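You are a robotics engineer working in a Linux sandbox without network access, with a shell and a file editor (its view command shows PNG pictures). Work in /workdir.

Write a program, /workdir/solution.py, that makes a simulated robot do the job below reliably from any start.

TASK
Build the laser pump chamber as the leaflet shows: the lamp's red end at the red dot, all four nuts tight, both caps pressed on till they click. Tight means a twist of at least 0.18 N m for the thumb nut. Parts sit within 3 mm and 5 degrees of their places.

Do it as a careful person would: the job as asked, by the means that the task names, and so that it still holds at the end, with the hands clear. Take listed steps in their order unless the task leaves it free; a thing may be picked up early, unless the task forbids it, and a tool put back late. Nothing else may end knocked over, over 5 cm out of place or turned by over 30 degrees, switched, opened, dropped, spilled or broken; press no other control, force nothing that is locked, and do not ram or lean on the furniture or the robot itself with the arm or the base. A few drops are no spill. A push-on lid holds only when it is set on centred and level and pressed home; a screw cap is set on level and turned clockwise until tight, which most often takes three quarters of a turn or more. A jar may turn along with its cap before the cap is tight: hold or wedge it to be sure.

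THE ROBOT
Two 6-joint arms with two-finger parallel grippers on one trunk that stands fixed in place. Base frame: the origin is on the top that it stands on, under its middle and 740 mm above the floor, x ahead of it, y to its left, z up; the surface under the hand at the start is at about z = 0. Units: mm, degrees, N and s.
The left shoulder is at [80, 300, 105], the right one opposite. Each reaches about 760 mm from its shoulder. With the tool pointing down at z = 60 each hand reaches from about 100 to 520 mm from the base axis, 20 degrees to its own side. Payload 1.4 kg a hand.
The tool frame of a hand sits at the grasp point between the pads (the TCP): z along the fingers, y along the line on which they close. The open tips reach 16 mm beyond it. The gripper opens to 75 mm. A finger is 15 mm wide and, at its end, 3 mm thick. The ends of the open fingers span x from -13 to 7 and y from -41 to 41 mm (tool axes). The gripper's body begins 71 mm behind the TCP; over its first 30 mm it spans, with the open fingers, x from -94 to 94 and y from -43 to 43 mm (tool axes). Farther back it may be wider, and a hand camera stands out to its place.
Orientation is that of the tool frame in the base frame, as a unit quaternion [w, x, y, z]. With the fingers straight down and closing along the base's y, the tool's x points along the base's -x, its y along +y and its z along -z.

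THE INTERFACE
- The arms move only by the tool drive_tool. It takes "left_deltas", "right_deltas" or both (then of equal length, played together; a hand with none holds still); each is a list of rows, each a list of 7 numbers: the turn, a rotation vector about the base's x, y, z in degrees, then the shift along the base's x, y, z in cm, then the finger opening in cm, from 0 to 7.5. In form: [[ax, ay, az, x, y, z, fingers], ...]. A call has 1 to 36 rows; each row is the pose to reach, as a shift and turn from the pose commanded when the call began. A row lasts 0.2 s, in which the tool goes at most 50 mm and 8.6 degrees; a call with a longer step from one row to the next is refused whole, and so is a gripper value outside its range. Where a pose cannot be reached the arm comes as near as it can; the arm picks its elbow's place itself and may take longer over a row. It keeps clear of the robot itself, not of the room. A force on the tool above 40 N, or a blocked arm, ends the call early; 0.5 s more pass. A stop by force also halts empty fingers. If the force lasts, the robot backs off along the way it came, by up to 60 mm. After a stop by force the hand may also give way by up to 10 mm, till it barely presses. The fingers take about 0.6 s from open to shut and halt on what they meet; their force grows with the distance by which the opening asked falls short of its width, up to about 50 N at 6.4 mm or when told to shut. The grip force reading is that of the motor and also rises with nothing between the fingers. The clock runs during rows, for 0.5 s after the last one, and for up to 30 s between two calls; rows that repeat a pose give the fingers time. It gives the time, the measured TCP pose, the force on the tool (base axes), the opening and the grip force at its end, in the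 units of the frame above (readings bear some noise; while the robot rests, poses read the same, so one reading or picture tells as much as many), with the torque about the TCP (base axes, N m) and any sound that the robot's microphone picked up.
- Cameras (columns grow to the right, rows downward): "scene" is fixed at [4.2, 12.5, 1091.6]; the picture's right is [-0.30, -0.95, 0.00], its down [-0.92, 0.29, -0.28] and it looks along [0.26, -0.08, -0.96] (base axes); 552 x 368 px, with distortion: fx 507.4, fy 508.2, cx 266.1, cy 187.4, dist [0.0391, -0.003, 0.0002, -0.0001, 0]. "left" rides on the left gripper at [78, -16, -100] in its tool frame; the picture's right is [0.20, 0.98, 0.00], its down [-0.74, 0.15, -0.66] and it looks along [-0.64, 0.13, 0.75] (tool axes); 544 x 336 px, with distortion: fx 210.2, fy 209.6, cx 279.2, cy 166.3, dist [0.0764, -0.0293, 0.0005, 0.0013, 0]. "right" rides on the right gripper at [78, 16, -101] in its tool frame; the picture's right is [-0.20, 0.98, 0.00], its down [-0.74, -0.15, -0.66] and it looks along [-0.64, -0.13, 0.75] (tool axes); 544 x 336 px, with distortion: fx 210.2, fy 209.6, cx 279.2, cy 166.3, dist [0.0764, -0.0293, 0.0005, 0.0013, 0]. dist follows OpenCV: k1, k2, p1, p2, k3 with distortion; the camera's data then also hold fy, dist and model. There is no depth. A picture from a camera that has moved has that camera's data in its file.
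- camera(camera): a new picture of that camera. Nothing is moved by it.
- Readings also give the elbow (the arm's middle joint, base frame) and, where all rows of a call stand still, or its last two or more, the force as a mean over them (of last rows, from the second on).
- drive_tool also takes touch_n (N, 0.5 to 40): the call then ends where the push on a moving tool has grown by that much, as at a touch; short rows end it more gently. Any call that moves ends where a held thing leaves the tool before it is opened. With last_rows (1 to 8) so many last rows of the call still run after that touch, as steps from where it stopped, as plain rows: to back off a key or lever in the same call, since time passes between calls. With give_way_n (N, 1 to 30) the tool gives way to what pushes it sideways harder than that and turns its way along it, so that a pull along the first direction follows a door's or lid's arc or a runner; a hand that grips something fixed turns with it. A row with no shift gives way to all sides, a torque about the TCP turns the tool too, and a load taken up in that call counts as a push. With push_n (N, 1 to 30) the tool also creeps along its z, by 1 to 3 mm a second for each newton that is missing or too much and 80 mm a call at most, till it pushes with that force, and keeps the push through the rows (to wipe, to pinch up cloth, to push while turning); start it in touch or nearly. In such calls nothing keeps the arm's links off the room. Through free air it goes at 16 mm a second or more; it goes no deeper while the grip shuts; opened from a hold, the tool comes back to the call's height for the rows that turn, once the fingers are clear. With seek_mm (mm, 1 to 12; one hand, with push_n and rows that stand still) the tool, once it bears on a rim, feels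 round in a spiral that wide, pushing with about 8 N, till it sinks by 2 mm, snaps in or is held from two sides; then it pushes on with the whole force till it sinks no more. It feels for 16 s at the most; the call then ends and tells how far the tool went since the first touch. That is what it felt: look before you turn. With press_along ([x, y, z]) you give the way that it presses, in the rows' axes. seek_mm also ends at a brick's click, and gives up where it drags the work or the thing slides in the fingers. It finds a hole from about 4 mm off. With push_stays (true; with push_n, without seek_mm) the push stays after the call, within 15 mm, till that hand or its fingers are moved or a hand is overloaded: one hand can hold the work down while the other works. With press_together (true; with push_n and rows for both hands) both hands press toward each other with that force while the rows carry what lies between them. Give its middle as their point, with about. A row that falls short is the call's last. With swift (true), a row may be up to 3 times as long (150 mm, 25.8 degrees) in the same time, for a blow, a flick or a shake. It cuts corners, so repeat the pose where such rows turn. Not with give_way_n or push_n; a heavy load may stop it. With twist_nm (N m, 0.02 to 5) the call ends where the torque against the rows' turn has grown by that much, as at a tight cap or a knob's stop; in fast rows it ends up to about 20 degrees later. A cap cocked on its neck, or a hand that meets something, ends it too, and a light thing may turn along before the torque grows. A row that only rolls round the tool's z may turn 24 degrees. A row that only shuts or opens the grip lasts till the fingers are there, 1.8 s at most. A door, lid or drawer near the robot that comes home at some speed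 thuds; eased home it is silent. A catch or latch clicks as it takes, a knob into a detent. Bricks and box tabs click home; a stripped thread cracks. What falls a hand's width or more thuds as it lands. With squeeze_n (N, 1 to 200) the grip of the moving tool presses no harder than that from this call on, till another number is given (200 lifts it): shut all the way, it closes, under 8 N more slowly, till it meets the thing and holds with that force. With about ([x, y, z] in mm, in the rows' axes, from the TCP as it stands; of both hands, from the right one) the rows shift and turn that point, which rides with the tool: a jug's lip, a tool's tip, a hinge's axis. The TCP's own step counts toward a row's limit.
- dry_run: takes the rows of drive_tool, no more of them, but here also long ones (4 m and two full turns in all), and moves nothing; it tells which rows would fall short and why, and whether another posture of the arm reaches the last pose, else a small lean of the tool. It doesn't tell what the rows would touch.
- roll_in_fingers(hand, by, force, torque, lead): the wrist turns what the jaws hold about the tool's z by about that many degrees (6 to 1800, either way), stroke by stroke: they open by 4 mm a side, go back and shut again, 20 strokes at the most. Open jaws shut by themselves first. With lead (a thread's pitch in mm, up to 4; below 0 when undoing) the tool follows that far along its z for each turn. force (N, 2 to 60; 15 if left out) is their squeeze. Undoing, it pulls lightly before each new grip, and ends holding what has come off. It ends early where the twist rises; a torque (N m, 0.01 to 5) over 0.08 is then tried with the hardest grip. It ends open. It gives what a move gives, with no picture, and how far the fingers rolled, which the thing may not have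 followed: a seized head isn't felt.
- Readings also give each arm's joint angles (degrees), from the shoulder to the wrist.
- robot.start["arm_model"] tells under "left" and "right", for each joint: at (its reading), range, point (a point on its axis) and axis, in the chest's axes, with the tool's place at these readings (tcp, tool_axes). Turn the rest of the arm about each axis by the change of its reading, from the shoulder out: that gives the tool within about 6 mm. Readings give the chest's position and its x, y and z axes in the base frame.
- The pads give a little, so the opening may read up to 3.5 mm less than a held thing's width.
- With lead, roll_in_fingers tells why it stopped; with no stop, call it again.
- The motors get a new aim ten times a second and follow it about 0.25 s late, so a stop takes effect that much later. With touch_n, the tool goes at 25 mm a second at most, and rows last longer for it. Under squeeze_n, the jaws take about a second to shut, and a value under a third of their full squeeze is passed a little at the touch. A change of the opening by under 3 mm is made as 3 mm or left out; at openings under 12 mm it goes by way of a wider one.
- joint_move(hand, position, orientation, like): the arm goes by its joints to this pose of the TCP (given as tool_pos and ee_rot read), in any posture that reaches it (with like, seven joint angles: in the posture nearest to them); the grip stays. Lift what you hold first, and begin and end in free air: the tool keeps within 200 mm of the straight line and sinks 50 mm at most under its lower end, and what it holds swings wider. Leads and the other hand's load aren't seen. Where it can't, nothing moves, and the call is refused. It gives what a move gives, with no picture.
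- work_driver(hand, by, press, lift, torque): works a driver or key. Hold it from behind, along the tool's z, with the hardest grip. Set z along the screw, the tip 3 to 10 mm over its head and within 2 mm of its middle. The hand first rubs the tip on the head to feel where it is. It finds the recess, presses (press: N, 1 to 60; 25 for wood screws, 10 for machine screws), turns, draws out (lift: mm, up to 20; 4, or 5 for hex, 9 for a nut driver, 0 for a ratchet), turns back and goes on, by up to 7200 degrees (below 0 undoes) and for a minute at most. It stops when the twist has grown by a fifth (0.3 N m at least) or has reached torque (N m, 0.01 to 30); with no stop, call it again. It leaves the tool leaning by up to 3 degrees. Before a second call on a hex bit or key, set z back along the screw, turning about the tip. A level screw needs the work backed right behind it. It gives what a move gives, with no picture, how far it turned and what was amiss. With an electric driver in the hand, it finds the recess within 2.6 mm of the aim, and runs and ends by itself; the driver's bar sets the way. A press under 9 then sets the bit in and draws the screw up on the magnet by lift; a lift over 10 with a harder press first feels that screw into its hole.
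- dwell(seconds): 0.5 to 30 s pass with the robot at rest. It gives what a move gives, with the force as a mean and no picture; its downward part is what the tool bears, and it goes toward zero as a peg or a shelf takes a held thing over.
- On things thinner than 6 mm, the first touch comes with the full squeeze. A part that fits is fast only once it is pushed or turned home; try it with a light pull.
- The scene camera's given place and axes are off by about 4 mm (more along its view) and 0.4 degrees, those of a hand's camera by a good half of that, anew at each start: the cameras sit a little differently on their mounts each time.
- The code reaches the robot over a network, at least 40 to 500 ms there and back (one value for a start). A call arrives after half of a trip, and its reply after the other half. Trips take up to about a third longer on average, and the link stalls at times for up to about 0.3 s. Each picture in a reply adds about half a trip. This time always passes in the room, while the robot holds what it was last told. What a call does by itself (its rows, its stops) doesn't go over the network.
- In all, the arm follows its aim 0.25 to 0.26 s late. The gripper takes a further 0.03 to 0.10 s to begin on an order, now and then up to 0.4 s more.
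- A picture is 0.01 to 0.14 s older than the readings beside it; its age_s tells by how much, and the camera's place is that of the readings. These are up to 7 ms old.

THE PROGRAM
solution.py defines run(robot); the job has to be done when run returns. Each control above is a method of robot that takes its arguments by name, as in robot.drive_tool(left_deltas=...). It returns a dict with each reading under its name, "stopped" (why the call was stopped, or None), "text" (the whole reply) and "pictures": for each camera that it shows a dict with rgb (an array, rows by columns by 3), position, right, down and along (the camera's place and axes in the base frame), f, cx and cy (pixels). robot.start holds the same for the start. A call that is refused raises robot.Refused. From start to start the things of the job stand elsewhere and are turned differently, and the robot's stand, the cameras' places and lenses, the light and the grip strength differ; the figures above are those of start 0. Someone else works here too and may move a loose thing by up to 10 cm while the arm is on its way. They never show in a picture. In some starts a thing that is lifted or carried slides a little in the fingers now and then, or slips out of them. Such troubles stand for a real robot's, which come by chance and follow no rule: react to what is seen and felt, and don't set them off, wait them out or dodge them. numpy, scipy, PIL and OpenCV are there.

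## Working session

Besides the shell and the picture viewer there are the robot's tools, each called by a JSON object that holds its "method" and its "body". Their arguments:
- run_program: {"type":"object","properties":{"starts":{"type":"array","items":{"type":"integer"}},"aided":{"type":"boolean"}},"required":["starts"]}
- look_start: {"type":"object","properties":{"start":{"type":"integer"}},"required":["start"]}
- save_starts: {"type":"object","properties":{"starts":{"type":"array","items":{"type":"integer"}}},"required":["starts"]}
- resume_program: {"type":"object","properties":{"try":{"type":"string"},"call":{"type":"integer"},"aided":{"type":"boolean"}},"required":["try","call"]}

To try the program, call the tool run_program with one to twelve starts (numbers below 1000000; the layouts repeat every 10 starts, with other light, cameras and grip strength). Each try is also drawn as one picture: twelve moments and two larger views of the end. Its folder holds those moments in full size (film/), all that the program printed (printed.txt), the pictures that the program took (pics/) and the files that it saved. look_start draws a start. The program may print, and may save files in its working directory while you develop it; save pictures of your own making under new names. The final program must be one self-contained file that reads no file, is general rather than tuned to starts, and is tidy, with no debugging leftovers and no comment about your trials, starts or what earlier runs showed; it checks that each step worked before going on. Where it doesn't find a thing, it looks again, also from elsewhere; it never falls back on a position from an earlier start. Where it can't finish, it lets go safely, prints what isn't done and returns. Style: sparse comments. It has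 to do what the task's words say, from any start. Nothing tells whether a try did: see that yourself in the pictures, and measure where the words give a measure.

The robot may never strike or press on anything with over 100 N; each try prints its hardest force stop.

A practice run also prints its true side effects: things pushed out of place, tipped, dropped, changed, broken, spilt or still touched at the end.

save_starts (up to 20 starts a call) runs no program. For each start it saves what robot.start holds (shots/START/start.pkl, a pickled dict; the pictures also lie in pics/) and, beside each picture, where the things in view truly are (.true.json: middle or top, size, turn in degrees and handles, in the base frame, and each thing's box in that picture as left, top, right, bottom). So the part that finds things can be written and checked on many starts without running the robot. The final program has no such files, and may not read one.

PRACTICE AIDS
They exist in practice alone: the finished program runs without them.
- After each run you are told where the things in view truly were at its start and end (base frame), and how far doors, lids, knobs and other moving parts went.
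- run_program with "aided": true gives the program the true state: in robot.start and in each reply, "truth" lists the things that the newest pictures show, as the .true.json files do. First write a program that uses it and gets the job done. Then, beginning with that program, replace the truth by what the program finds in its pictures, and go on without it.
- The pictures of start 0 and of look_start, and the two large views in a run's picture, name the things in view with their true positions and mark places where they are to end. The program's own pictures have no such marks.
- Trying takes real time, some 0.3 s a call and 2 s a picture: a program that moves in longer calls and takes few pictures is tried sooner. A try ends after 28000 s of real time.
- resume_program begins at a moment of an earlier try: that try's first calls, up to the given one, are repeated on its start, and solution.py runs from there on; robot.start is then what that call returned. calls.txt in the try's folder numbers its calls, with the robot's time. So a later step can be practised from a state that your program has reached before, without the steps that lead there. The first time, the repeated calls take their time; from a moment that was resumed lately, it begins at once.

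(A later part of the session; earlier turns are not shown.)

```bash
cd /workdir && cat dev/p6_job.py
```

```text
# ---------------------------------------------------------------- the job

SURVEY = [(385, 280, 118, 0, 3), (225, 260, 140, 0, -3), (225, 130, 135, 0, 0), (335, 54, 115, 0, 3),
          (335, 40, 114, 40, 0), (335, 70, 115, -90, 8), (345, 0, 115, -45, 12), (420, 60, 125, -20, 12), (430, 220, 130, 0, 15)]
FURTHER = [(300, 360, 125, 0, 0), (400, 360, 125, 0, 10), (300, 170, 125, 90, 0), (220, 60, 125, -70, 0), (220, 340, 125, 60, 0)]
PARK = (330, 340, 125, 0, 0)
SPARES = (16, 10, 6)
LEANS = (0, 5, 10, 15, 20, 25, 30, -8, -16)
WIDE_LEANS = (0, 12, 25, 38, -12, -25, -36)
Plan = collections.namedtuple('Plan', 'cost arm kind pose width spare take put')


def station(arm, x, y, z, yaw, pitch):
    return tool_pose(x, arm.sign * y, z, arm.sign * yaw, pitch)


class Job:
    def __init__(self, robot):
        self.robot = robot
        self.table = Table()
        self.arms = [Arm(robot, 'right'), Arm(robot, 'left')]

    def survey(self):
        """Looks over the whole table, and learns the errors of both arms and cameras on the way."""
        table = self.table
        views = [view for arm in self.arms for view in self.calibrate(arm)]
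        table.find_leaflet(views)
        for view in views:
            table.scan(view)
        for kind, count in table.wanted().items():
            self.search(kind, count=count)
        table.rests = [(REST, pose) for kind, pose in table.loose() if kind.axis == 1]
        note('world', table.base[:3, 3], table.leaflet[:2], [(k.name, m[:3, 3].round().tolist(), round(yaw_of(m))) for k, m in table.loose()])

    def calibrate(self, arm):
        table = self.table
        for shift in (0, 12, -12):
            views = []
            for x, y, *rest in SURVEY:
                arm.line(station(arm, x + shift, y + shift, *rest), 35)
                views.append(arm.look())
            arm.line(station(arm, *PARK), 35)
            arm.find_mount(views)
            arm.grey = np.log(np.median(views[1].image) + 4)
            for view in views:
                arm.prepare(view)
            views = views[3:] + views[:3]
            table.floating = table.base is None
            first = next((view for view in views if table.find_base(arm, view)), None)
            if first:
                break
        else:
            raise Retry('the base is nowhere to be seen')
        for view in views:
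            if view is not first:
                arm.prepare(view)
                table.sight_base(arm, view, 1.5)
        table.floating = False

        def colour(box, m):
            return np.log(4 + np.median(np.vstack([v.image[v.free & v.silhouette([box], m)] for v in views]), 0))
        plate = colour(corners((-25, -95, 0), (25, 95, 0)), table.base)
        arm.grey = plate - plate.mean() + colour(corners((150, -420, 0), (510, 370, 0)), np.eye(4)).mean()
        for view in views:
            arm.prepare(view)
        return views

    def search(self, kind, near=None, count=1):
        """Looks for a part from one place after another, beginning near where it was lost."""
        stops = [(arm, station(arm, *place)) for places in (FURTHER, SURVEY) for arm in self.arms for place in places]
        if near is not None:
            stops.sort(key=lambda stop: norm(apply(stop[1], (-30, 0, 0))[:2] - near[:2, 3]))
        for arm, pose in stops:
            if len(self.table.poses(kind)) >= count:
                return
            with contextlib.suppress(Retry):
                aside = max(0, 30 - self.table.wall_room(pose[None], hand_points(75))[0])
                self.travel(arm, at(RANDOM.uniform(-10, 10), aside) @ pose, 75)
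                view = arm.look()
                self.table.sight_base(arm, view)
                self.table.scan(view)
                note('search', kind.name, arm.side, pose[:3, 3], len(self.table.poses(kind)))

    def look_round(self, spot):
        """Pictures of a spot from up to three sides."""
        arm, maps = self.arms[int(spot[1] > 0)], self.maps()
        z = 60 + max(20, widened(maps[0], 30)[tuple((spot.clip(-599, 599) + MAP_ORIGIN).astype(int))])
        aims = np.array([tool_pose(*spot + shift, z, yaw, lean) for yaw in range(-180, 180, 20) for lean in (0, 15)
                         for shift in ((0, 0), (-50, 0), (50, 0), (0, 50))])
        tools = aims @ at(25, 0)
        costs = self.costs(arm, tools, 0, 75, maps) + np.linalg.norm(aims[:, :2, 3] - spot, axis=1) / 10
        costs += 2 * RANDOM.random(len(costs))
        views = []
        while len(views) < 3 and np.isfinite(costs).any():
            tool = tools[costs.argmin()]
            costs[tools[:, :3, 1] @ tool[:3, 1] > 0.6] = np.inf
            with contextlib.suppress(Retry):
                self.travel(arm, tool, 75)
                views.append(arm.look())
                self.table.sight_base(arm, views[-1])
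        return views

    def examine(self, kind, where):
        """Finds how a part lies that has fallen near where, and what it has done to its neighbours."""
        table, views = self.table, []
        table.fallen.add(kind)
        for _ in range(2):
            table.forget(kind, where)
            spot = apply(where, kind.middle)[:2]
            views += self.look_round(spot)
            if not views:
                return
            where = table.find_fallen(views, kind, spot)
            if norm(apply(where, kind.middle)[:2] - spot) < 40:
                break
        found = [(kind.shape, pose) for pose in table.poses(kind)]
        for view in views[-3:]:
            table.scan(table.masked(view, found))
        for pose in table.poses(kind):
            for view in views: shot(view, [(kind.shape, pose, True)])
            note('  lies', pose[:3, 3], tilt(pose), truth(views[-1], kind, pose))

    # ------------------------------------------------------------ moving about

    def travel(self, arm, goal, opening=None):
        """Goes to a pose by the lowest way that clears everything."""
        self.make_way(arm)
        self.go(arm, goal, opening)

    def make_way(self, arm):
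        for other in self.arms:
            if other is not arm and other.sign * other.pose[1, 3] < 300:
                self.park(other)

    def park(self, arm):
        self.go(arm, station(arm, *PARK))

    def go(self, arm, goal, opening=None):
        end = arm.solve([goal], firmness=1)[0][0]
        points = hand_points(round(max(arm.gap, opening or 0)))
        if arm.kind:
            points = np.vstack([points, apply(arm.held, arm.kind.points)])
        heights = widened(self.table.heights(floor=28), 11)
        step = offset(arm.pose, goal)
        qs = np.linspace(arm.q, end, 3 + int(norm(step[:3]) / 12 + np.abs(end - arm.q).max() / 5))
        ground = arm.actual(qs)[0]
        detour = np.zeros((len(qs), 2))  # to the left, and up
        slope = 7 * np.maximum(np.abs(np.subtract.outer(*[np.arange(len(qs))] * 2)) - 2, 0)[..., None]

        def shifted(poses, shifts, start):
            return arm.solve(np.array([at(0, *shift) for shift in shifts]) @ poses, start=start, firmness=0.5)[0]
        for _ in range(5):
            path = shifted(ground, detour, qs)
            poses = arm.actual(path)[0]
            room = np.minimum(headroom(heights, poses, points), arm.wrist_room(heights, path))
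            short = np.c_[14 - self.table.wall_room(poses, points), 9 - room]
            if short.max() < 1:
                break
            detour = np.maximum(detour, (detour + short - slope).max(1))
        rise = shifted(ground[0], np.linspace(0, detour[0], 4)[1:], arm.q)
        fall = shifted(ground[-1], np.linspace(detour[-1], 0, 4)[1:], end)
        if opening and detour[0, 1] > 5:
            arm.play(rise)
            rise = rise[-1:]
        arm.opening = float(opening or arm.opening)
        arm.play(np.vstack([rise, path, fall]), 32)
        goal = arm.actual([end])[0][0]
        if not arm.stopped and 5 < norm(offset(arm.pose, goal)) < 25:
            note('lagging', offset(arm.pose, goal), arm.force)
            arm.play([end])
        if arm.stopped or norm(offset(arm.pose, goal)) > 12:
            if arm.short:
                arm.line(nudge(arm.pose, [*40 * unit(arm.pose[:2, 3] - arm.points[0, :2]), 20, 0, 0, 0]))
            raise Retry(f'the {arm.side} arm was held up on its way')

    # ------------------------------------------------------------ planning

    def maps(self, without=None):
        floor = min(0, apply(without[1], without[0].points)[:, 2].min()) if without else 0
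        heights = self.table.heights(without, floor)
        return [widened(heights, by) for by in (1, 2, 4, 7)]

    def costs(self, arm, tools, rise, gap, maps):
        """What speaks against each tool pose: joints near their limits, a straight elbow, or little room."""
        spots = (tools @ np.array([[-22, 0, -70, 1], [-44, 0, -135, 1], [90, 0, -95, 1]]).T)[:, :2]
        body = np.minimum(np.linalg.norm(spots - arm.points[0, :2, None], axis=1), spots[:, 0] + 15)
        cost = np.maximum(0, [135, 135, 90] - body).max(1) / 6
        for poses in (tools, raised(tools, rise)):
            q, miss = arm.solve(poses)
            margin = np.minimum(q - arm.low, arm.high - q).min(1)
            cost += np.where(arm.wrist_room(maps[2], q) < 0, np.inf, 0)
            cost += np.where(miss > 0.2, np.inf, 0.7 * np.maximum(0, 8 - margin) + np.abs(q[:, 5]) / 150)
            cost += np.maximum(0, 38 - q[:, 2]) / 6
        room = self.table.wall_room(tools, hand_points(gap))
        cost += np.where(room < 6, np.inf, np.maximum(0, 25 - room) / 4)
        for heights, price in zip(maps, (np.inf, 5, 2, 1)):
            open_ = np.flatnonzero(np.isfinite(cost))
            cost[open_] += np.where(headroom(heights, tools[open_], hand_points(gap)) < 1.5, price, 0)
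        sight = np.linspace(arm.mount[:3, 3], (14, 0, -2), 20)
        return cost + 4 * (headroom(maps[1], raised(tools, rise), sight) < 5)

    def blindness(self, arm, tools):
        """A price for poses from which the camera sees little of the base."""
        cameras = tools @ arm.mount
        ahead = (unit(self.table.base[:3, 3] - cameras[:, :3, 3]) * cameras[:, :3, 2]).sum(1)
        return np.maximum(0, np.degrees(np.arccos(ahead)) - 35) / 12

    def plans(self, kind, pose, goal):
        """The ways to take a part from pose to goal."""
        maps = self.maps((kind, pose))
        for arm, (index, (point, yaw, width)) in itertools.product(self.arms, enumerate(kind.grips)):
            leans = [(lean, flip) for lean in LEANS for flip in ((0, 180) if len(kind.spins) == 1 or point[0] else (0,))]
            grasps = np.array([at(*point) @ fingertips(yaw + flip, lean) for lean, flip in leans])
            total = np.array([0.15 * abs(lean) + 0.3 * index for lean, _ in leans])
            choice = []
            for place, rise, gap in ((pose, 30, width + 16), (goal, kind.entry + 7, width + 9)):
                tools = place @ np.array(kind.spins) @ grasps[:, None]
                cost = self.costs(arm, tools.reshape(-1, 4, 4), rise, gap, maps).reshape(len(grasps), -1)
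                if kind is NUT and place is goal:
                    stroke = np.maximum.accumulate([np.roll(cost, i, 1) for i in range(12)])
                    cost = stroke[4] + 0.5 * np.isinf(stroke).sum(0)
                if place is goal:
                    cost += self.blindness(arm, raised(tools.reshape(-1, 4, 4), rise)).reshape(cost.shape)
                total += cost.min(1) + abs(place[1, 3] - 300 * arm.sign) / 200
                choice.append(tools[np.arange(len(tools)), cost.argmin(1)])
            for i in np.flatnonzero(np.isfinite(total)):
                yield Plan(total[i], arm, kind, pose, width, 16, choice[0][i], choice[1][i])

    def holds(self, kind, pose):
        """The ways to get hold of a part however it lies; their put is the same hold on a level table."""
        maps, lie = self.maps((kind, pose)), kind.lie_of(pose)
        for arm, (handles, width), lean, yaw in itertools.product(self.arms, kind.handles(lie), WIDE_LEANS, (0, 180)):
            level = handles @ fingertips(yaw, lean)
            tools = pose @ inv(lie) @ level
            costs = np.array([self.costs(arm, tools, 30, width + spare, maps) + (16 - spare) / 2 for spare in SPARES])
            costs += np.linspace(0, 5, len(tools)) + abs(lean) / 5
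            j, i = np.unravel_index(costs.argmin(), costs.shape)
            if np.isfinite(costs[j, i]):
                yield Plan(costs[j, i], arm, kind, pose, width, SPARES[j], tools[i], level[i])

    @staticmethod
    def rolls(hold):
        """The ways to turn a held part so far that, set down and let go, it falls onto a better face."""
        held, across = inv(hold.take) @ hold.pose, hold.put[:3, 1]
        turns = [115 * across] if hold.width > BROAD else [64 * np.cross(across, UP), 72 * across]
        for vector in turns + [-vector for vector in turns]:
            tool = frame(turn(vector) @ hold.put[:3, :3])
            part = apply(tool @ held, hold.kind.shape.corners)[:, 2].min()
            drop = max(0, part - apply(tool, hand_points(hold.width))[:, 2].min())
            if tilt(tool @ held) < tilt(hold.put @ held) - 55 and drop < 18:
                yield hold._replace(cost=hold.cost + drop / 2, put=raised(tool, drop - part))

    def set_downs(self, hold):
        """The free spots at which a held part can be set down."""
        arm, tool = hold.arm, at(*-hold.put[:2, 3]) @ hold.put
        roomy = [widened(heights, 4 * (i + 2)) for i, heights in enumerate(self.maps((hold.kind, hold.pose)))]
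        spots = np.array([at(x, y, 0, yaw) for x in range(200, 480, 30) for y in range(-360, 380, 30)
                          if roomy[1][x, y + MAP_ORIGIN[1]] < 1 for yaw in range(0, 360, 30)])
        spots = spots[np.linalg.norm(spots[:, :2, 3] - arm.points[0, :2], axis=1) > 190]
        part = apply(tool @ inv(hold.take) @ hold.pose, hold.kind.points)
        tools = spots[headroom(roomy[1], spots, part * [1, 1, 0]) > -1] @ tool
        costs = sum(self.costs(arm, raised(tools, 4) @ at(0, 0, -back), 30, hold.width, roomy) for back in (0, 35))
        costs += np.abs(tools[:, 1, 3] - 300 * arm.sign) / 50
        costs += np.linalg.norm(tools[:, :3, 3] - hold.take[:3, 3], axis=1) / 100
        return [hold._replace(cost=costs[i], put=tools[i]) for i in np.argsort(costs)[:10] if np.isfinite(costs[i])]

    def plan_move(self, kind, pose, whim):
        """A way to bring a part to a free spot, and to turn it on the way if it has toppled."""
        plain = list(self.holds(kind, pose))
        for holds in ([rolled for hold in plain for rolled in self.rolls(hold)], plain):
            holds.sort(key=lambda hold: hold.cost + whim * RANDOM.random())
            for hold in itertools.islice(filter(self.is_open, holds), 6):
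                plan = self.choose(self.set_downs(hold), whim)
                if plan:
                    return plan
        return None

    def is_open(self, plan, *onward):
        self.make_way(plan.arm)
< truncated lines 282-343 >
...  kind, tool = arm.kind, view.pose @ inv(arm.mount)
        held, share = fit_part([view], kind, arm.held, [1, 0.5, 0.7, 0.6, 1.5, 0.6], others, 4, tool)
        if wide and share < 0.85:
            slid, better = fit_part([view], kind, arm.held, [6, 0.5, 7, 0.6, 11, 0.6], others, 40, tool, enough=0.8)
            if better > 1.08 * share: note('  wide', offset(arm.held, held), share, offset(arm.held, slid), better)
            if better > max(0.35, share * (1.12 if slid[2, 3] > held[2, 3] else 1.3)):
                held, share = slid, better
        note('hold', kind.name, share, offset(arm.held, held), arm.gap, truth(view, kind, tool @ held))
        arm.held, arm.match = held, share
        shot(view, [(kind.shape, tool @ held, True)] + [(shape, m, False) for shape, m in others])

    # ------------------------------------------------------------ placing

    def sight_seat(self, arm, local, wide=True):
        """The tool pose that seats the held part, from one picture of both the part and the base."""
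        view = arm.look()
        base = self.table.sight_base(arm, view)
        base = self.table.base if base is None else base
        self.check_hold(arm, view, self.table.assembly(base), wide)
        return base @ arm.kind.align(local, inv(base) @ arm.pose @ arm.held) @ inv(arm.held)

    def lower(self, arm, goal, leeway):
        """Lets the held part down to its seat, and rubs it in where it catches."""
        def height():
            return arm.pose[2, 3] - goal[2, 3]
        depth = arm.kind.depth
        arm.line(raised(goal, arm.kind.entry + 4), 10)
        for level in arm.kind.catches:
            if height() > level - 2.5:
                arm.line(raised(goal, level - 5), 10, in_touch=True, touch_n=12)
                note('  down', level, offset(arm.pose, goal))
            for rubs in range(5):
                if height() < max(level - 3.5, depth + 2.2):
                    break
                if rubs == 4:
                    return False
                arm.rub(raised(goal, height()), (4 + rubs, 4 + rubs), (1.5, -3, -6), rubs)
                note('  rub', level, offset(arm.pose, goal))
        if height() > depth + 6:
            arm.line(raised(goal, depth + 2), 10, in_touch=True, touch_n=12)
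        arm.rub(raised(goal, depth), (5, 2), (2, -2, -3.5))
        note('  home', offset(arm.pose, goal))
        return height() < depth + leeway + 0.8

    def is_seated(self, arm, seat, leeway):
        miss = offset(arm.pose @ inv(self.sight_seat(arm, seat.local, False)) @ self.table.base @ seat.local,
                      self.table.base @ seat.local)
        note('  seated', miss)
        return max(norm(miss[:2]), norm(miss[3:])) < leeway + 0.8 and miss[2] > -leeway

    def press_on(self, arm, goal):
        """Presses on a cap with shut fingertips, ever harder, till it clicks."""
        pose, force = raised(goal, 19), 0
        arm.line(raised(pose, 9))
        arm.grip(0, 30)
        arm.centre(raised(pose, 9))
        arm.line(raised(pose, 1), 5)
        note('  on top', offset(arm.pose, pose))
        while not arm.clicked and force < 44 and not arm.stopped:
            arm.bear(pose, np.linspace(force, force + 6, 4))
            force += 6
            note('  press', force, offset(arm.pose, pose), arm.force)
        if not arm.stopped:
            arm.bear(pose, np.linspace(force, 0, 6))
        arm.line(raised(pose, 16))
        return arm.clicked

    def stroke(self, arm, nut):
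        """Joint angles for the longest clockwise turn of the held nut."""
        tools = np.array([nut @ at(0, 0, 0, 7.5 * i) @ inv(arm.held) for i in range(24, -25, -1)])
        blocked = np.flatnonzero(np.isinf(self.costs(arm, tools, 3, 35, self.maps())))
        first, last = max(blocked[blocked < 24], default=-1) + 1, min(blocked[blocked > 24], default=49)
        return arm.solve(tools[max(min(first, 24), min(last - 26, 24)):last][:35], firmness=2, margin=1.5)[0]

    def start_thread(self, arm, goal):
        """Turns a nut into its thread, and tries with a light pull whether it has taken."""
        path = self.stroke(arm, raised(goal @ arm.held, 3))
        note('  window', len(path), arm.place_on(path))
        arm.drive(path[arm.place_on(path):], in_touch=True)
        start = arm.pose
        arm.bear(start, (-3, -6, -9, -9))
        rise = arm.pose[2, 3] - start[2, 3]
        arm.bear(start, (-4, 0))
        note('  pulled', rise)
        return rise < 6

    def tighten(self, arm, goal):
        """Runs a nut down stroke by stroke till it is tight."""
        path = self.stroke(arm, raised(goal @ arm.held, 2.5))
        turned, drags, snug = 0, [], False
        while turned < 9 * 360:
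            arm.grip(35)
            arm.drive(path[arm.place_on(path)::-1])
            arm.settle(arm.actual(path[:1])[0][0], 1.5)
            if (snug or turned > 5.7 * 360) and self.torque_up(arm, path, np.median([0.04] + drags[:6])) > 0.26:
                return True
            arm.grip(0, 28)
            if arm.gap < 20:
                break
            arm.drive(path[arm.place_on(path):], in_touch=True, twist_nm=0.15)
            snug = bool(arm.stopped) or arm.torque > 0.2
            drags += [] if snug else [arm.torque]
            turned += 7.5 * arm.place_on(path) + 5
            note('  stroke', turned, arm.torque, arm.gap, offset(arm.pose, arm.actual(path[-1:])[0][0]))
        return False

    def torque_up(self, arm, path, drag):
        """Twists on slowly with the hardest grip. Returns the torque reached beyond the wrist's own drag."""
        arm.grip(0)
        readings = [0]
        for t in np.arange(0.4, min(4.1, len(path) - 1), 0.4):
            arm.drive(np.array([[np.interp(t, range(len(path)), joint) for joint in path.T]]), in_touch=True)
            readings.append(arm.torque - drag)
            if min(readings[-2:]) > 0.31:
                break
        note('  torque', drag, np.array(readings) * 10)
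        arm.relax()
        return np.mean(readings[-2:])

    def let_go(self, arm, rise):
        arm.kind = None
        arm.relax()
        arm.grip(arm.gap + 9)
        arm.line(raised(arm.pose, rise))

    def place(self, arm, seat, tool):
        table, kind = self.table, seat.kind
        goal = table.base @ kind.align(seat.local, inv(table.base) @ tool @ arm.held) @ inv(arm.held)
        hover = raised(goal, kind.entry + 12)
        picked, match, arm.clicked = arm.held, arm.match, False
        self.travel(arm, hover)
        for go, (aside, leeway) in enumerate(((0, 2.2), (0, 3.3), (1.3, 3.6), (1.3, 3.6))):
            arm.centre(hover)
            goal = at(*aside * unit(RANDOM.normal(size=2))) @ self.sight_seat(arm, seat.local)
            slid = offset(picked, arm.held)
            if go and (arm.match < 0.7 * match or slid[2] > 4.5 or abs(slid[4]) > 8):
                raise Retry(f'the {kind.name} has slid in the fingers')
            if self.lower(arm, goal, leeway) and (self.start_thread(arm, goal) if kind is NUT else
                                                  kind.axis == 2 or self.is_seated(arm, seat, leeway)):
                break
            note('  AGAIN', truth(arm.look(), kind, arm.pose @ arm.held))
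            arm.line(raised(arm.pose, hover[2, 3] - arm.pose[2, 3]), 10, in_touch=True)
            arm.line(hover)
        else:
            raise Retry(f'the {kind.name} does not go into its seat')
        seat.found = kind.align(seat.local, inv(table.base) @ arm.pose @ arm.held)
        arm.kind = None
        self.fasten(arm, seat, goal)

    def fasten(self, arm, seat, goal):
        """Finishes a part that the hand has brought to its seat, and leaves it."""
        kind = seat.kind
        fast = kind is not NUT or self.tighten(arm, goal)
        self.let_go(arm, kind.entry + 16)
        if kind in CAPS.values():
            fast = self.press_on(arm, goal)
        if self.inspect(arm, seat):
            fast = fast and seat.holds(seat.found, roughly=kind.axis == 2)
        elif not fast:
            seat.found = None
            raise Retry(f'the {kind.name} has left its seat', (kind, self.table.base @ seat.local), fell=True)
        if not fast:
            raise Retry(f'the {kind.name} is not home yet')
        seat.finish()

    def inspect(self, arm, seat):
        """Notes where a part that is built in lies. Returns whether it was seen."""
        table, kind, local = self.table, seat.kind, seat.found
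        view = arm.look()
        seat.found = None
        base = table.sight_base(arm, view, extra=[(kind.shape, table.base @ local)])
        base = table.base if base is None else base
        pose, share = self.refit(view, kind, base @ local, [1.5, 1.5, 2, 1, 1, 1], base)
        seat.found = kind.align(inv(base) @ pose, local) if share > 0.4 else local
        note('PLACED', seat.name, share, offset(kind.align(seat.local, seat.found), seat.found), truth(view, kind, None))
        return share > 0.4

    def revisit(self, seat, whim):
        """Brings an open hand over a part that is built in. Returns the arm and its pose for the grip."""
        pose = self.table.base @ seat.found
        plan = self.choose(self.plans(seat.kind, pose, pose), whim)
        if plan is None:
            raise Retry(f'the {seat.name} is out of reach')
        arm, hover = plan.arm, raised(plan.put, seat.kind.entry + 16)
        self.travel(arm, hover, plan.width + 12)
        arm.centre(hover)
        self.inspect(arm, seat)
        arm.held = inv(plan.put) @ pose
        return arm, self.table.base @ seat.found @ inv(arm.held)

    def make_room(self, seat, whim):
        """Slides the arched reflector away from a clamp's seat, which its end may overhang."""
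        arch, side = next(s for s in self.table.seats if s.kind is ARCH), np.sign(seat.local[1, 3])
        if side * arch.found[1, 3] > (-0.5 if whim else 0.8):
            arm, tool = self.revisit(arch, whim)
            arm.feel(raised(tool, 1))
            arm.grip(0, 20)
            arm.line(at(0, -10 * side) @ tool, 4, in_touch=True)
            self.let_go(arm, 32)
            self.inspect(arm, arch)

    def move(self, plan):
        """Sets a part down elsewhere, and draws the fingers out along their length."""
        arm = plan.arm
        self.pick(plan)
        self.travel(arm, raised(plan.put, 30))
        arm.line(raised(plan.put, 8))
        arm.line(raised(plan.put, -7), 4, touch_n=10)
        note('  set down', offset(arm.pose, plan.put), arm.force)
        where, arm.kind = arm.pose @ arm.held, None
        arm.relax()
        arm.opening = arm.gap + 10
        loose = raised(arm.pose, 4 * abs(arm.pose[2, 1]))
        arm.line(loose, 2)
        arm.line(loose @ at(0, 0, -35), 8)
        self.examine(plan.kind, where)

    def put_back(self, arm):
        """Sets the held part down where it came from."""
        goal = self.origin @ inv(arm.held)
        self.travel(arm, raised(goal, 25))
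        arm.feel(raised(goal, -3))
        self.table.sightings.append((0.3, arm.kind, self.origin))
        self.let_go(arm, 30)

    def free_hands(self):
        for arm in self.arms:
            if arm.kind:
                self.put_back(arm)
            elif arm.touching or arm.gap < 60 and arm.pose[2, 3] < 110:
                self.let_go(arm, 10)

    def fetch(self, seat, near, whim):
        """Picks up a part for the seat. If it lies badly, it is moved first, or else what is in the way."""
        table, kind, goal = self.table, seat.kind, self.table.base @ seat.local
        for _ in range(6):
            self.search(kind, near)
            poses = table.poses(kind)
            if not poses:
                raise Retry(f'the {kind.name} is nowhere to be seen')
            plan = self.choose([plan for pose in poses if not kind.is_toppled(pose)
                                for plan in self.plans(kind, pose, goal)], whim)
            if plan:
                self.pick(plan)
                return plan
            parts = table.neighbours(kind, goal)
            if any(self.plans(kind, goal, goal)):
                parts += [(kind, pose) for pose in poses] + table.neighbours(kind, poses[0])
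            plan = next(filter(None, (self.plan_move(*part, whim) for part in parts)), None)
            if not plan:
                raise Retry(f'the {kind.name} cannot be gripped where it seems to lie', (kind, poses[0]), fell=True)
            self.move(plan)
            near = plan.put
        raise Retry(f'the {kind.name} does not come to lie as it should')

    def mend(self, seat, whim):
        """Finishes a part that lies at its seat, or else counts it among the loose ones again."""
        table, kind = self.table, seat.kind
        arm, tool = self.revisit(seat, whim)
        if kind.axis == 2 and seat.holds(seat.found, roughly=True):
            arm.feel(raised(tool, 2))
            self.fasten(arm, seat, table.base @ kind.align(seat.local, seat.found) @ inv(arm.held))
        elif seat.holds(seat.found):
            seat.finish()
        else:
            table.sightings.append((1, kind, table.base @ seat.found))
            seat.found = None

    def install(self, seat):
        table, kind, lost, fell = self.table, seat.kind, None, False
        for attempt in range(9):
            try:
                if attempt:
                    self.free_hands()
                if fell and seat.found is None:
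                    self.examine(*lost)
                    table.claim(seat)
                if seat.found is not None:
                    self.mend(seat, 2 * attempt)
                if not seat.fast:
                    if kind is CLAMP:
                        self.make_room(seat, 2 * attempt)
                    plan = self.fetch(seat, lost and lost[1], 2 * attempt)
                    self.place(plan.arm, seat, plan.put)
                return True
            except Retry as trouble:
                print(f'Trouble with the {seat.name}: {trouble}.')
                lost, fell = trouble.lost or lost, trouble.fell or bool(trouble.lost and lost)
                if attempt:
                    table.fallen.add(kind)
        return False

    def build(self):
        self.survey()
        for seat in self.table.seats:
            checkpoint(self)
            if not self.install(seat):
                return

    def work(self):
        steps = [self.build, self.free_hands]
        for step in steps + [functools.partial(self.park, arm) for arm in self.arms]:
            try:
                step()
            except (Retry, self.robot.Refused, ArithmeticError, ValueError, LookupError, cv2.error) as trouble:
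                note(__import__('traceback').format_exc())
                print(f'Gave up: {trouble}.')
            if self.table.leaflet is None:
                break
        left = [seat.name for seat in self.table.seats if not seat.fast]
        print('Not done: ' + ', '.join(left) + '.' if left else 'The pump chamber is built.')


def run(robot):
    Job(robot).work()
```

```bash
cd /workdir && sed -n 278,346p dev/p6_job.py
```

```text
        return None

    def is_open(self, plan, *onward):
        self.make_way(plan.arm)
        return plan.arm.reaches([over(plan.take, 38), plan.take, over(plan.take, 38), *onward])

    def choose(self, plans, whim):
        for plan in sorted(plans, key=lambda p: p.cost + whim * RANDOM.random())[:30]:
            if self.is_open(plan, raised(plan.put, 40), plan.put, at(-15, 0, -10) @ plan.put @ at(0, 0, -50)):
                note('plan', plan.kind.name, plan.cost, plan.arm.side, plan.spare, 180 - tilt(plan.take), (inv(plan.pose) @ plan.take)[:3, 3], yaw_of(plan.take), yaw_of(plan.put), plan.put[:3, 3], 180 - tilt(plan.put))
                return plan
        return None

    # ------------------------------------------------------------ picking

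    def refit(self, view, kind, pose, sigma, base=None, tries=4):
        """Finds a part near where it is thought to be. Returns its pose and how well the picture agrees."""
        found, share = fit_part([view], kind, pose, sigma, self.table.assembly(base), tries)
        seen, right = view.filling(kind, found)
        note('refit', kind.name, share, seen, right, offset(pose, found), truth(view, kind, found))
        shot(view, [(kind.shape, found, True)] + [(*other, False) for other in self.table.assembly(base)])
        return found, share if right > 0.2 or seen < 0.15 or share > 0.6 else 0

    def pick(self, plan):
        table, arm, kind, pose = self.table, plan.arm, plan.kind, plan.pose
        grasp = inv(pose) @ plan.take
        self.travel(arm, over(plan.take, 38), min(75, plan.width + 30))
        sigma = np.array([4, 4, 3, 2, 2, 3] if kind in table.fallen else [4, 4, 1.5, 0.4, 0.4, 3])
        enough = 0.45 if kind.axis == 2 else 0.3
        for slack in (1, 2):
            view = arm.look()
            table.sight_base(arm, view, slack)
            found, share = self.refit(view, kind, pose, sigma * [slack, slack, 1, 1, 1, slack], tries=4 * slack ** 2)
            if share >= enough:
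                break
        table.forget(kind, pose)
        if share < enough:
            table.scan(view)
            raise Retry(f'the {kind.name} is not where it was', (kind, pose))
        arm.opening = float(plan.width + plan.spare)
        arm.line(over(found @ grasp, 24))
        if plan.spare < 16:
            arm.settle(over(found @ grasp, 24), 0.8)
        arm.feel(over(found @ grasp, 1))
        miss = offset(arm.pose, found @ grasp)
        if norm(miss) > 8:
            arm.line(over(arm.pose, 30))
            raise Retry(f'the {kind.name} did not come between the fingers', (kind, found), fell=kind in table.fallen)
        pose, share = self.refit(arm.look(), kind, found, [1.5, 1.5, 1, 0.3, 0.3, 1])
        pose = pose if share > 0.35 else found
        arm.settle(pose @ grasp, 0.8)
        arm.grip(0, kind.squeeze)
        note('gripped', miss, offset(arm.pose, pose @ grasp), arm.gap)
        if abs(arm.gap - plan.width + 0.7) > 3:
            arm.grip(max(plan.width + plan.spare, arm.gap + 5))
            arm.line(over(arm.pose, 30))
            raise Retry(f'the fingers did not close on the {kind.name}', (kind, pose), fell=True)
        held = inv(arm.pose) @ pose
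        arm.kind, arm.held, arm.match = kind, nudge(held, offset(held, inv(grasp)) * [0, 1, 0, 1, 0, 1]), 0
        self.origin = pose
        arm.line(raised(arm.pose, 28))
        self.check_hold(arm, arm.look())

    def check_hold(self, arm, view, others=(), wide=True):
        """Finds how the part sits in the fingers, where it may have slid."""
        kind, tool = arm.kind, view.pose @ inv(arm.mount)
        held, share = fit_part([view], kind, arm.held, [1, 0.5, 0.7, 0.6, 1.5, 0.6], others, 4, tool)
        if wide and share < 0.85:
            slid, better = fit_part([view], kind, arm.held, [6, 0.5, 7, 0.6, 11, 0.6], others, 40, tool, enough=0.8)
```

```bash
cd /workdir && cat dev/p4_arm.py && cat dev/p5_world.py
```

```text
# ---------------------------------------------------------------- arms

class Retry(Exception):
    """A step went wrong in a way that another go may mend. lost: a part's kind and its last known pose."""

    def __init__(self, text, lost=None, fell=False):
        super().__init__(text)
        self.lost, self.fell = lost, fell


class Arm(Chain):
    """Moves one hand. Poses are where the tool truly is, as far as that has been learnt."""

    STIFFNESS = np.array([85, 85, 85, 10, 9, 9])  # N m per radian
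    SWINGS = np.outer(np.repeat([1, -0.75, 0.55, -0.4, 0.25, -0.1, 0], 2), [0.55, 1.2, 1.2, 0.9, 0.7, 0.6])

    def __init__(self, robot, side):
        super().__init__(robot.start, side)
        self.robot, self.side = robot, side
        self.sign = 1 if side == 'left' else -1
        self.q = self.home.copy()
        self.opening, self.clicked, self.touching = 75.0, False, False
        self.kind = self.held = self.grey = None
        self.take(robot.start)
        self.aim = self.read
        picture = robot.start['pictures'][side]
        axes = Rotation.from_matrix(np.array([picture['right'], picture['down'], picture['along']]).T)
        self.mount = inv(self.read) @ frame(axes.as_matrix(), picture['position'])

    def take(self, reply):
        w, x, y, z = reply[self.side + '_ee_rot']
        self.read = frame(Rotation.from_quat([x, y, z, w]).as_matrix(), reply[self.side + '_tool_pos'])
        rough = np.array(reply[self.side + '_joint angles'])[self.joints]
        motors = self.solve([self.read], self.nominal, rough, margin=-20)[0][0]
        self.q = np.clip(self.q, motors - self.PLAY, motors + self.PLAY)
        self.gap, self.torque = reply[self.side + '_finger_gap'], reply[self.side + '_moment'][2]
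        self.force = np.array(reply[self.side + '_contact_force'])
        self.stopped, self.short = reply['stopped'], 'out of reach' in reply['text']
        self.clicked |= any(sound in str(reply.get('heard')) for sound in ('snap', 'click'))
        if reply.get('heard') or self.stopped or self.short:
            note('EVENT', reply.get('heard'), str(self.stopped)[:90], self.short)
        if self.stopped or self.short:
            self.aim = self.read
        if self.kind and (self.gap < 4 or 'left the tool' in str(self.stopped)):
            kind, self.kind = self.kind, None
            raise Retry(f'the {kind.name} slipped out of the fingers', (kind, self.pose @ self.held), fell=True)

    @property
    def pose(self):
        return self.actual([self.q])[0][0]

    def call(self, control, deltas, **options):
        rows = [[*map(float, d[3:]), *map(float, d[:3] / 10), self.opening / 10] for d in deltas]
        try:
            return control(**{self.side + '_deltas': rows}, **options)
        except self.robot.Refused as refusal:
            raise Retry(f'a move was refused: {refusal}') from None

    def drive(self, path, in_touch=False, **options):
        """In free air each drive makes up for the lag of the last; in touch that would pile up force."""
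        lead = self.PLAY * np.tanh(np.diff(np.vstack([self.q, path]), axis=0) / 0.05)
        frames = [self.aim if in_touch or self.touching else self.read]
        for goal in self.nominal(path + lead)[0]:
            start, step = frames[-1], offset(frames[-1], goal)
            n = 1 + int(max(norm(step[:3]) / 45, norm(step[3:]) / 8.3))
            frames += [nudge(start, step * (i + 1) / n) for i in range(n)]
        self.touching = in_touch
        for i in range(1, len(frames), 35):
            deltas = list(offset(frames[i - 1], np.array(frames[i:i + 35])))
            reply = self.call(self.robot.drive_tool, deltas + deltas[-1:], **options)
            self.q, self.aim = path[-1] - 2 * lead[-1], frames[-1]
            self.take(reply)
            if self.stopped or self.short:
                break

    def play(self, path, speed=30, **options):
        """Drives through rows of joint angles at about speed mm a row."""
        path = np.vstack([self.q, path])
        frames = self.nominal(path)[0]
        steps = offset(frames[:-1], frames[1:])
        cost = np.max([np.linalg.norm(steps[:, :3], axis=1) / speed, np.linalg.norm(steps[:, 3:], axis=1) / 6,
                       np.abs(np.diff(path, axis=0)).max(1) / 9], 0)
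        done = np.r_[0, np.cumsum(cost + 1e-6)]
        n = math.ceil(done[-1] * 1.25)
        t = np.arange(1, n + 1) / n
        t = done[-1] * (t - 0.24 * np.sin(2 * math.pi * t) / (2 * math.pi))
        self.drive(np.array([np.interp(t, done, joint) for joint in path.T]).T, **options)

    def reaches(self, poses):
        """Whether the arm gets through these poses without meeting the robot itself."""
        stops = self.solve(poses, firmness=1)[0]
        path = np.vstack([np.linspace(self.q, stops[0], 8)[1:], stops[1:]])
        return 'meet' not in self.call(self.robot.dry_run, offset(self.read, self.nominal(path)[0]))['text']

    def near(self, poses):
        return self.solve(poses, start=self.q, firmness=2, margin=1.5)[0]

    def place_on(self, path):
        return int(np.abs(path - self.q).max(1).argmin())

    def line(self, goal, speed=20, **options):
        """Goes straight to a pose; the tool leans if it has to."""
        start = self.pose
        step = offset(start, goal)
        n = 1 + int(norm(step) / 15)
        self.play(self.near([nudge(start, step * (i + 1) / n) for i in range(n)]), speed, **options)

    def feel(self, goal):
        """Goes to a pose unless it touches something. The joints' friction may feign a touch, so it tries twice."""
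        self.line(goal, touch_n=12)
        if self.stopped and norm(offset(self.pose, goal)) > 6:
            self.line(goal, touch_n=12)

    def settle(self, goal, within):
        for _ in range(2):
            miss = offset(self.pose, goal)
            if norm(miss[:2]) > within or abs(miss[2]) > 2 * within or norm(miss[3:]) > 1.2 * within:
                self.line(goal)

    def centre(self, goal):
        """Comes to rest at a nearby pose in dying swings, which leaves no joint held off by its friction."""
        self.drive(self.near([goal]) + self.SWINGS)

    def rub(self, pose, widths, heights, heading=0.0):
        """Sweeps to and fro through a pose, in ever other directions, while sinking."""
        t = np.arange(1, 36)
        sweep = np.linspace(*widths, 35) * np.sin(t * math.pi / 3.5)
        z = np.interp(t, (0, 27, 35), heights)
        shifts = np.c_[sweep * np.cos(heading + 0.2 * t), sweep * np.sin(heading + 0.2 * t), z]
        self.drive(self.near([at(*shift) @ pose for shift in shifts]), in_touch=True)

    def bear(self, pose, forces):
        """Pushes straight down at a pose, a force a row, by loading each joint's spring with its share."""
        q = self.near([pose])
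        levers = -np.degrees(self.nominal(q)[1][0, 2]) / 1000
        self.drive(q + np.degrees(np.outer(forces, levers / self.STIFFNESS)), in_touch=True)

    def relax(self):
        self.line(self.pose, in_touch=True)

    def grip(self, opening, squeeze=200):
        self.opening = float(min(opening, 75))
        self.take(self.call(self.robot.drive_tool, np.zeros((2, 6)), squeeze_n=squeeze))

    def look(self):
        view = View(self.robot.camera(camera=self.side)['pictures'][self.side])
        view.q, view.gap = self.q, self.gap
        if self.grey is not None:
            self.prepare(view)
        return view

    def prepare(self, view):
        view.pose = self.actual([view.q])[0][0] @ self.mount
        view.free &= ~view.silhouette(hand_solids(view.gap), view.pose @ inv(self.mount), 3)
        view.classify(self.grey)

    def find_mount(self, views):
        """Fits the camera's place on the hand to the fingers, which stand out in the mean of the pictures."""
        view = copy.copy(views[0])
        view.image, view.pose = np.mean([v.image for v in views], 0), np.eye(4)
        fingers = finger_edges(75)
        starts = [(0, 0, 0)] + list(itertools.product((-2.5, 2.5), repeat=3))
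        x, share = max((fit([view], lambda x: [(fingers, inv(nudge(self.mount, x)), True)], [2.5] * 3 + [0.15] * 3,
                            (10, 6, 4, 3, 2, 2), [*s, 0, 0, 0]) for s in starts), key=lambda r: r[1])
        note('mount', share, x)
        if share > 0.6:
            self.mount = nudge(self.mount, x)


# ---------------------------------------------------------------- the table

class Seat:
    """A place in the assembly, in the base's frame; found is where its part was last seen."""

    def __init__(self, kind, x, y, z, name=''):
        self.kind, self.local, self.found, self.fast = kind, at(x, y, z), None, False
        self.name = f'{name} {kind.name}'.strip()

    def miss(self, local):
        return offset(self.kind.align(self.local, local), local)

    def holds(self, local, roughly=False):
        miss = self.miss(local)
        miss[2] = max(miss[2], -0.4 * miss[2])  # a part cannot lie too low, but may seem to
        return (np.abs(miss) < ([6.4, 6.4, 7.7, 9, 9, 9] if roughly else [2.9, 2.9, 2.2, 3.2, 2.2, 4])).all()

    def finish(self):
        """A part that is home lies level and at its proper height."""
        self.found, self.fast = nudge(self.found, -self.miss(self.found) * [0, 0, 1, 1, 1, 0]), True


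class Table:
    """Where the base, the loose parts and the obstacles are."""

    def __init__(self):
        self.base, self.leaflet, self.rests, self.floating = None, None, [], True
        self.sightings, self.fallen = [], set()  # (quality, kind, pose); kinds
        sides = (('right', -54), ('left', 54))
        self.seats = [Seat(SADDLE, 0, y, 0, side) for side, y in sides]
        self.seats += [Seat(FLAT, 0, 0, 0), Seat(ROD, 13, 0, 23.5), Seat(LAMP, -13, 0, 23.5), Seat(ARCH, 0, 0, 10)]
        self.seats += [Seat(CLAMP, 0, y, 24, side) for side, y in sides] + [Seat(COVER, 0, 0, 42)]
        self.seats += [Seat(NUT, x, y, 50, f"{'far' if x > 0 else 'near'} {'left' if y > 0 else 'right'}") for x, y in STUDS]
        self.seats += [Seat(kind, *SPOTS[colour]) for colour, kind in CAPS.items()]

    def assembly(self, base=None):
        base = self.base if base is None else base
        return [(BASE, base)] + [(s.kind.shape, base @ s.found) for s in self.seats if s.found is not None]

    def wall_room(self, poses, points):
        """How far the points stay from the wall on the right, for each of the poses."""
        return (poses[:, 1, :3] @ points.T).min(1) + poses[:, 1, 3] - self.base[1, 3] + WALL

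    def wanted(self):
        return collections.Counter(seat.kind for seat in self.seats if seat.found is None)

    def loose(self):
        """The best sightings that fit together, no more of a kind than are still to be built in."""
        chosen, wanted = [], self.wanted()
        for _, kind, pose in sorted(self.sightings, key=lambda s: -s[0]):
            if wanted[kind] and not any(overlap(kind, pose, *other) for other in chosen):
                chosen.append((kind, pose))
                wanted[kind] -= 1
        return chosen

    def poses(self, kind):
        return [pose for k, pose in self.loose() if k is kind]

    def neighbours(self, kind, pose):
        def gap(part):
            return cdist(apply(pose, kind.points), apply(part[1], part[0].points)).min()
        return sorted((part for part in self.loose() if part[1] is not pose and gap(part) < 25), key=gap)

    def forget(self, kind, pose):
        self.sightings = [s for s in self.sightings if not overlap(kind, pose, *s[1:])]

    def claim(self, seat):
        """Counts a loose part that lies at the seat as built in."""
        for pose in self.poses(seat.kind):
            local = seat.kind.align(inv(self.base) @ pose, seat.local)
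            if seat.holds(local, roughly=True):
                self.forget(seat.kind, pose)
                seat.found = local

    def find_base(self, arm, view):
        """Finds the base from scratch by its blue and its orange disc."""
        fits = []
        for blue, orange in itertools.product(view.blobs('blue', PLATE), view.blobs('orange', PLATE)):
            d = blue - orange
            if abs(norm(d) - 214) < 30 and d[1] > 0:
                guess = at(*(blue + orange) / 2, math.degrees(math.atan2(-d[0], d[1]))) @ at(-30, 0)
                x, share = best_fit([view], lambda x: [(BASE, nudge(guess, x), True)], [6, 6, 6, 3.5, 3.5, 3], 40,
                                    (12, 8, 5, 3, 2, 2))
                fits.append((share, nudge(guess, x)))
        share, seen = max(fits, key=lambda f: f[0], default=(0, None))
        if share > 0.5:
            if self.base is None:
                self.base = at(*seen[:2, 3], PLATE, yaw_of(seen))
            self.learn(arm, view, seen)
        return share > 0.5

    def learn(self, arm, view, seen):
        in_tool = arm.mount @ inv(view.pose) @ seen
        self.base = arm.learn(view.q, in_tool, self.base, 100 if self.floating else 1e-3)
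        tool = arm.actual([view.q])[0][0]
        view.pose = tool @ arm.mount
        return tool @ in_tool

    def sight_base(self, arm, view, slack=1.0, extra=()):
        """Improves the arm's model from the base, if that is in view. Returns the base as seen."""
        hiding = [(shape, m, False) for shape, m in extra]
        if arm.kind:
            hiding.append((arm.kind.shape, view.pose @ inv(arm.mount) @ arm.held, False))

        def items(x):
            return [(shape, m @ at(x[6], x[7], 0, x[8]) if shape is COVER.shape else m, shape in (BASE, COVER.shape))
                    for shape, m in self.assembly(nudge(self.base, x))] + hiding
        if sum(len(o[1]) for o in view.outlines(items(np.zeros(9)))) < 70 or view.distance(self.base) > 300:
            return None
        sigma = np.r_[slack * np.array([2, 2, 2, 0.6, 0.6, 0.5]), 0.4, 0.4, 0.3]
        x, share = best_fit([view], items, sigma, 5, enough=0.6)
        if share < 0.6 or norm(x) > 3: note('base', share, x)
        return self.learn(arm, view, nudge(self.base, x)) if share > 0.45 else None

    def find_leaflet(self, views):
        """Finds the foot of the leaflet, which leans backwards behind the base."""
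        maps = np.array([view.from_above(view.colours['grey'] | view.colours['white'], 0) for view in views])
        white = (maps > 0.7).sum(0) > (maps < 0.1).sum(0)
        x, y = self.base[:2, 3]
        white &= (GRID[..., 0] > x + 130) & (np.abs(GRID[..., 1] - y) < 300)
        rows = np.flatnonzero(white.sum(1) * CELL > 200)
        if len(rows) > 3:
            x, y = GRID[rows[0], 0, 0] - 190, np.percentile(GRID[rows[3], white[rows[3]], 1], (2, 98)).mean()
        self.leaflet = np.array([(x + 190 + 0.75 * z, y + side, z) for z in (0, 18, 250) for side in (-218, 218)])

    def masked(self, view, things):
        """The view without these things and the leaflet; what stands before the leaflet's white margin is kept."""
        view = copy.copy(view)
        margin, sheet = (view.silhouette([self.leaflet[i:i + 4]], np.eye(4)) for i in (0, 2))
        paper = cv2.erode((view.colours['white'] | view.colours['grey']).astype(np.uint8), None) > 0
        view.free = view.free & ~sheet & ~(margin & paper)
        for shape, m in things:
            view.hide(shape, m)
        return view

    def scan(self, view):
        """Takes up the loose parts that a picture shows, and drops the sightings that it belies."""
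        view = self.masked(view, self.assembly())
        found = []
        for kind, count in self.wanted().items():
            for lie in kind.lies if kind in self.fallen else kind.lies[:1]:
                for guess in view.search(kind, lie, 3 if count == 1 else 8):
                    x, share = fit([view], lambda x: [(kind.shape, nudge(guess, x), True)],
                                   [5, 5, 1.5, 0.3, 0.3, 6], (6, 4, 3, 2))
                    pose = nudge(guess, x)
                    quality = share * np.prod(view.filling(kind, pose))
                    if quality > 0.27:
                        found.append((quality * min(1, 270 / view.distance(pose)), kind, pose))
        fresh = []
        for quality, kind, pose in sorted(found, key=lambda f: -f[0] * len(f[1].points) ** 0.15):
            if view.filling(kind, pose)[0] > 0.4:
                fresh.append((quality, kind, pose))
                view.hide(kind.shape, pose)
        for sighting in self.sightings:
            seen, right = view.filling(*sighting[1:])
            if seen < 0.6 or right > 0.3 or view.distance(sighting[2]) > 350:
                fresh.append(sighting)
        self.sightings = fresh

    def colour_fits(self, views, kind, lie, spot, count=8):
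        """Poses near spot, tilted from lie, that put a part's colours where the pictures have them."""
        lie, heights = at(*-apply(lie, kind.middle)) @ lie, cv2.erode(self.heights(), None, iterations=3)
        body = np.vstack([(points + np.roll(points, i, 0)) / 2 for _, points in kind.shape.solids for i in (0, 1, 2)])
        patches = [(colour, cloud([box], 14)) for colour, box in kind.patches_at(lie)]
        homes = np.r_[spot, 40, 0, 0, 0] + RANDOM.uniform(-1, 1, (count, 1, 6)) * [60, 60, 0, 0, 0, 0]
        x = homes + RANDOM.uniform(-1, 1, (count, 600, 6)) * [50, 50, 40, 20, 20, 180]
        for spread in np.geomspace(14, 1, 16):
            poses = np.tile(np.eye(4), (x.size // 6, 1, 1))
            poses[:, :3, :3] = Rotation.from_euler('xyz', x[..., 3:].reshape(-1, 3), degrees=True).as_matrix()
            poses[:, :3, 3] = x[..., :3].reshape(-1, 3)
            poses = poses @ lie
            cost = np.abs(x[..., 3:5]).sum(2).ravel() / 400 + np.maximum(0, -5 - headroom(heights, poses, body)) / 90
            for view, (colour, points) in itertools.product(views, patches):
                gap = view.strays(colour, points @ poses[:, :3, :3].swapaxes(1, 2) + poses[:, None, :3, 3])
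                cost += np.nan_to_num(gap / (gap + spread), nan=0.4).mean(1) * (1 if colour == patches[0][0] else 0.5)
            order = cost.reshape(count, -1).argsort(1)
            x = np.take_along_axis(x, order[:, :15, None], 1).repeat(10, 1)
            x[:, 1:] += 0.7 * spread * RANDOM.normal(size=(count, 149, 6))
        return poses.reshape(count, -1, 4, 4)[range(count), order[:, 0]]

    def find_fallen(self, views, kind, spot):
        """Takes up a part that may lie anyhow and on anything, from pictures of one spot. Returns its pose."""
        things = self.assembly()
        alike = [(k.shape, m) for k, m in self.loose() if k.patches[0][0] == kind.patches[0][0]]
        views = [self.masked(view, alike + [thing for thing in things if thing[0] is kind.shape]) for view in views]
        around = np.linalg.norm(np.mgrid[0:800, -600:600].T - spot, axis=2).T < 50
        levels = [z for z, _ in collections.Counter(self.heights()[around].round()).most_common(3) if z > 0]
        level = [guess for view in views[-3:] for lie in kind.lies for z in [0] + levels
                 for guess in view.search(kind, raised(lie, z), 2)]
        level += [raised(self.base @ seat.local, z) for seat in self.seats if seat.kind is kind and seat.found is None
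                  for z in (0, 5, *kind.catches)]

        def judged(guess, sigma, weight):
            pose, share = fit_part(views, kind, guess, sigma, things, 1, reaches=(9, 6, 4, 3, 2))
            seen, right = np.transpose([view.filling(kind, pose) for view in views])
            quality = share * math.sqrt(np.average(right, weights=seen + 1e-6))
            items = [(kind.shape, pose, True)] + [(shape, m, False) for shape, m in things]
            points = sum(len(outline[1]) for view in views for outline in view.outlines(items))
            local = apply(inv(self.base) @ pose, kind.shape.corners)
            sound = seen.max() > 0.5 and (local[:, 2] + PLATE * (np.abs(local[:, :2]) > (50, 120)).any(1)).min() > -5
            return weight * sound * quality ** 2 * math.sqrt(points), quality, pose

        def best(found, count):
            return sorted(found, key=lambda f: -f[0])[:count]
        found = best([judged(guess, [5, 5, 1.5, 0.7, 0.7, 6], 1) for guess in level if norm(guess[:2, 3] - spot) < 130], 3)
        note('fallen', len(level), levels, [fmt((s, q, m[:3, 3], tilt(m))) for s, q, m in found])
        found += best([judged(guess, [4, 4, 4, 6, 6, 5], 0.8) for lie in kind.lies[kind.axis == 1:]
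                       for guess in self.colour_fits(views, kind, lie, spot)], 3)
        note('  colour', [fmt((s, q, m[:3, 3], tilt(m))) for s, q, m in found[-3:]])
        for lap, count in enumerate((6, 2, 6, 3, 6, 3, 6, 3, 2)):
            if lap > 1 and best(found, 1)[0][1] > 0.5:
                break
            for _, _, pose in best(found, count) * (12 // count):
                pivot = apply(pose, kind.patches[0][1].mean(0))
                shaken = at(*pivot) @ twist(RANDOM.normal(size=6) * [1, 1, 2, 5, 5, 2]) @ at(*-pivot) @ pose
                found.append(judged(shaken, [5, 5, 5, 8, 8, 6], 0.8))
        note('  loose', [fmt((s, q, m[:3, 3], tilt(m))) for s, q, m in best(found[6:], 3)])
        score, quality, pose = best(found, 1)[0]
        if kind.axis == 1:
            pose = kind.align(pose, at(0, 0, 0, yaw_of(pose)))
        if score > 0 and quality > 0.33:
            self.sightings.append((1 + quality, kind, pose))
        return pose

    def heights(self, without=None, floor=0.0):
        """A map of what stands on the table, in millimetre cells."""
        x, y = np.ogrid[0:800, -600:600]
        (foot, right, _), (_, left, _) = self.leaflet[:2]
        top = np.where((y > right) & (y < left), np.maximum(floor, 1.33 * (x - foot)), floor).astype(np.float32)
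        for shape, m in self.assembly() + self.rests + [(kind.shape, m) for kind, m in self.loose()]:
            if without and shape is without[0].shape and norm(offset(m, without[1])[:3]) < 5:
                continue
            for _, points in shape.solids:
                points = apply(m, points)
                lo, hi = np.clip([points[:, :2].min(0), points[:, :2].max(0) + 2] + MAP_ORIGIN, 0, top.shape).astype(int)
                patch = np.zeros(hi - lo, np.float32)
                hull = cv2.convexHull((8 * (points[:, :2] + MAP_ORIGIN - lo)[:, ::-1]).astype(np.int32))
                if patch.size:
                    cv2.fillConvexPoly(patch, hull, points[:, 2].max(), shift=3)
                    np.maximum(top[lo[0]:hi[0], lo[1]:hi[1]], patch, out=top[lo[0]:hi[0], lo[1]:hi[1]])
        return top


MAP_ORIGIN = np.array([0, 600])
WALL = 445


def overlap(kind_a, a, kind_b, b):
    between = (apply(b, kind_b.middle) - apply(a, kind_a.middle)) * [1, 1, 0]
    return any((np.abs(between @ m[:3, :3]) < kind.size / 2 + 4).all() for kind, m in ((kind_a, a), (kind_b, b)))


def widened(heights, by):
    return cv2.dilate(heights, cv2.getStructuringElement(cv2.MORPH_ELLIPSE, (2 * by + 1,) * 2))


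def headroom(heights, poses, points):
    """How far the lowest of the points stands over the map, for each of the poses."""
    world = points @ poses[:, :3, :3].transpose(0, 2, 1) + poses[:, None, :3, 3]
    cells = np.clip((world[..., :2] + MAP_ORIGIN).round(), 0, np.array(heights.shape) - 1).astype(int)
    return (world[..., 2] - heights[cells[..., 0], cells[..., 1]]).min(1)
```

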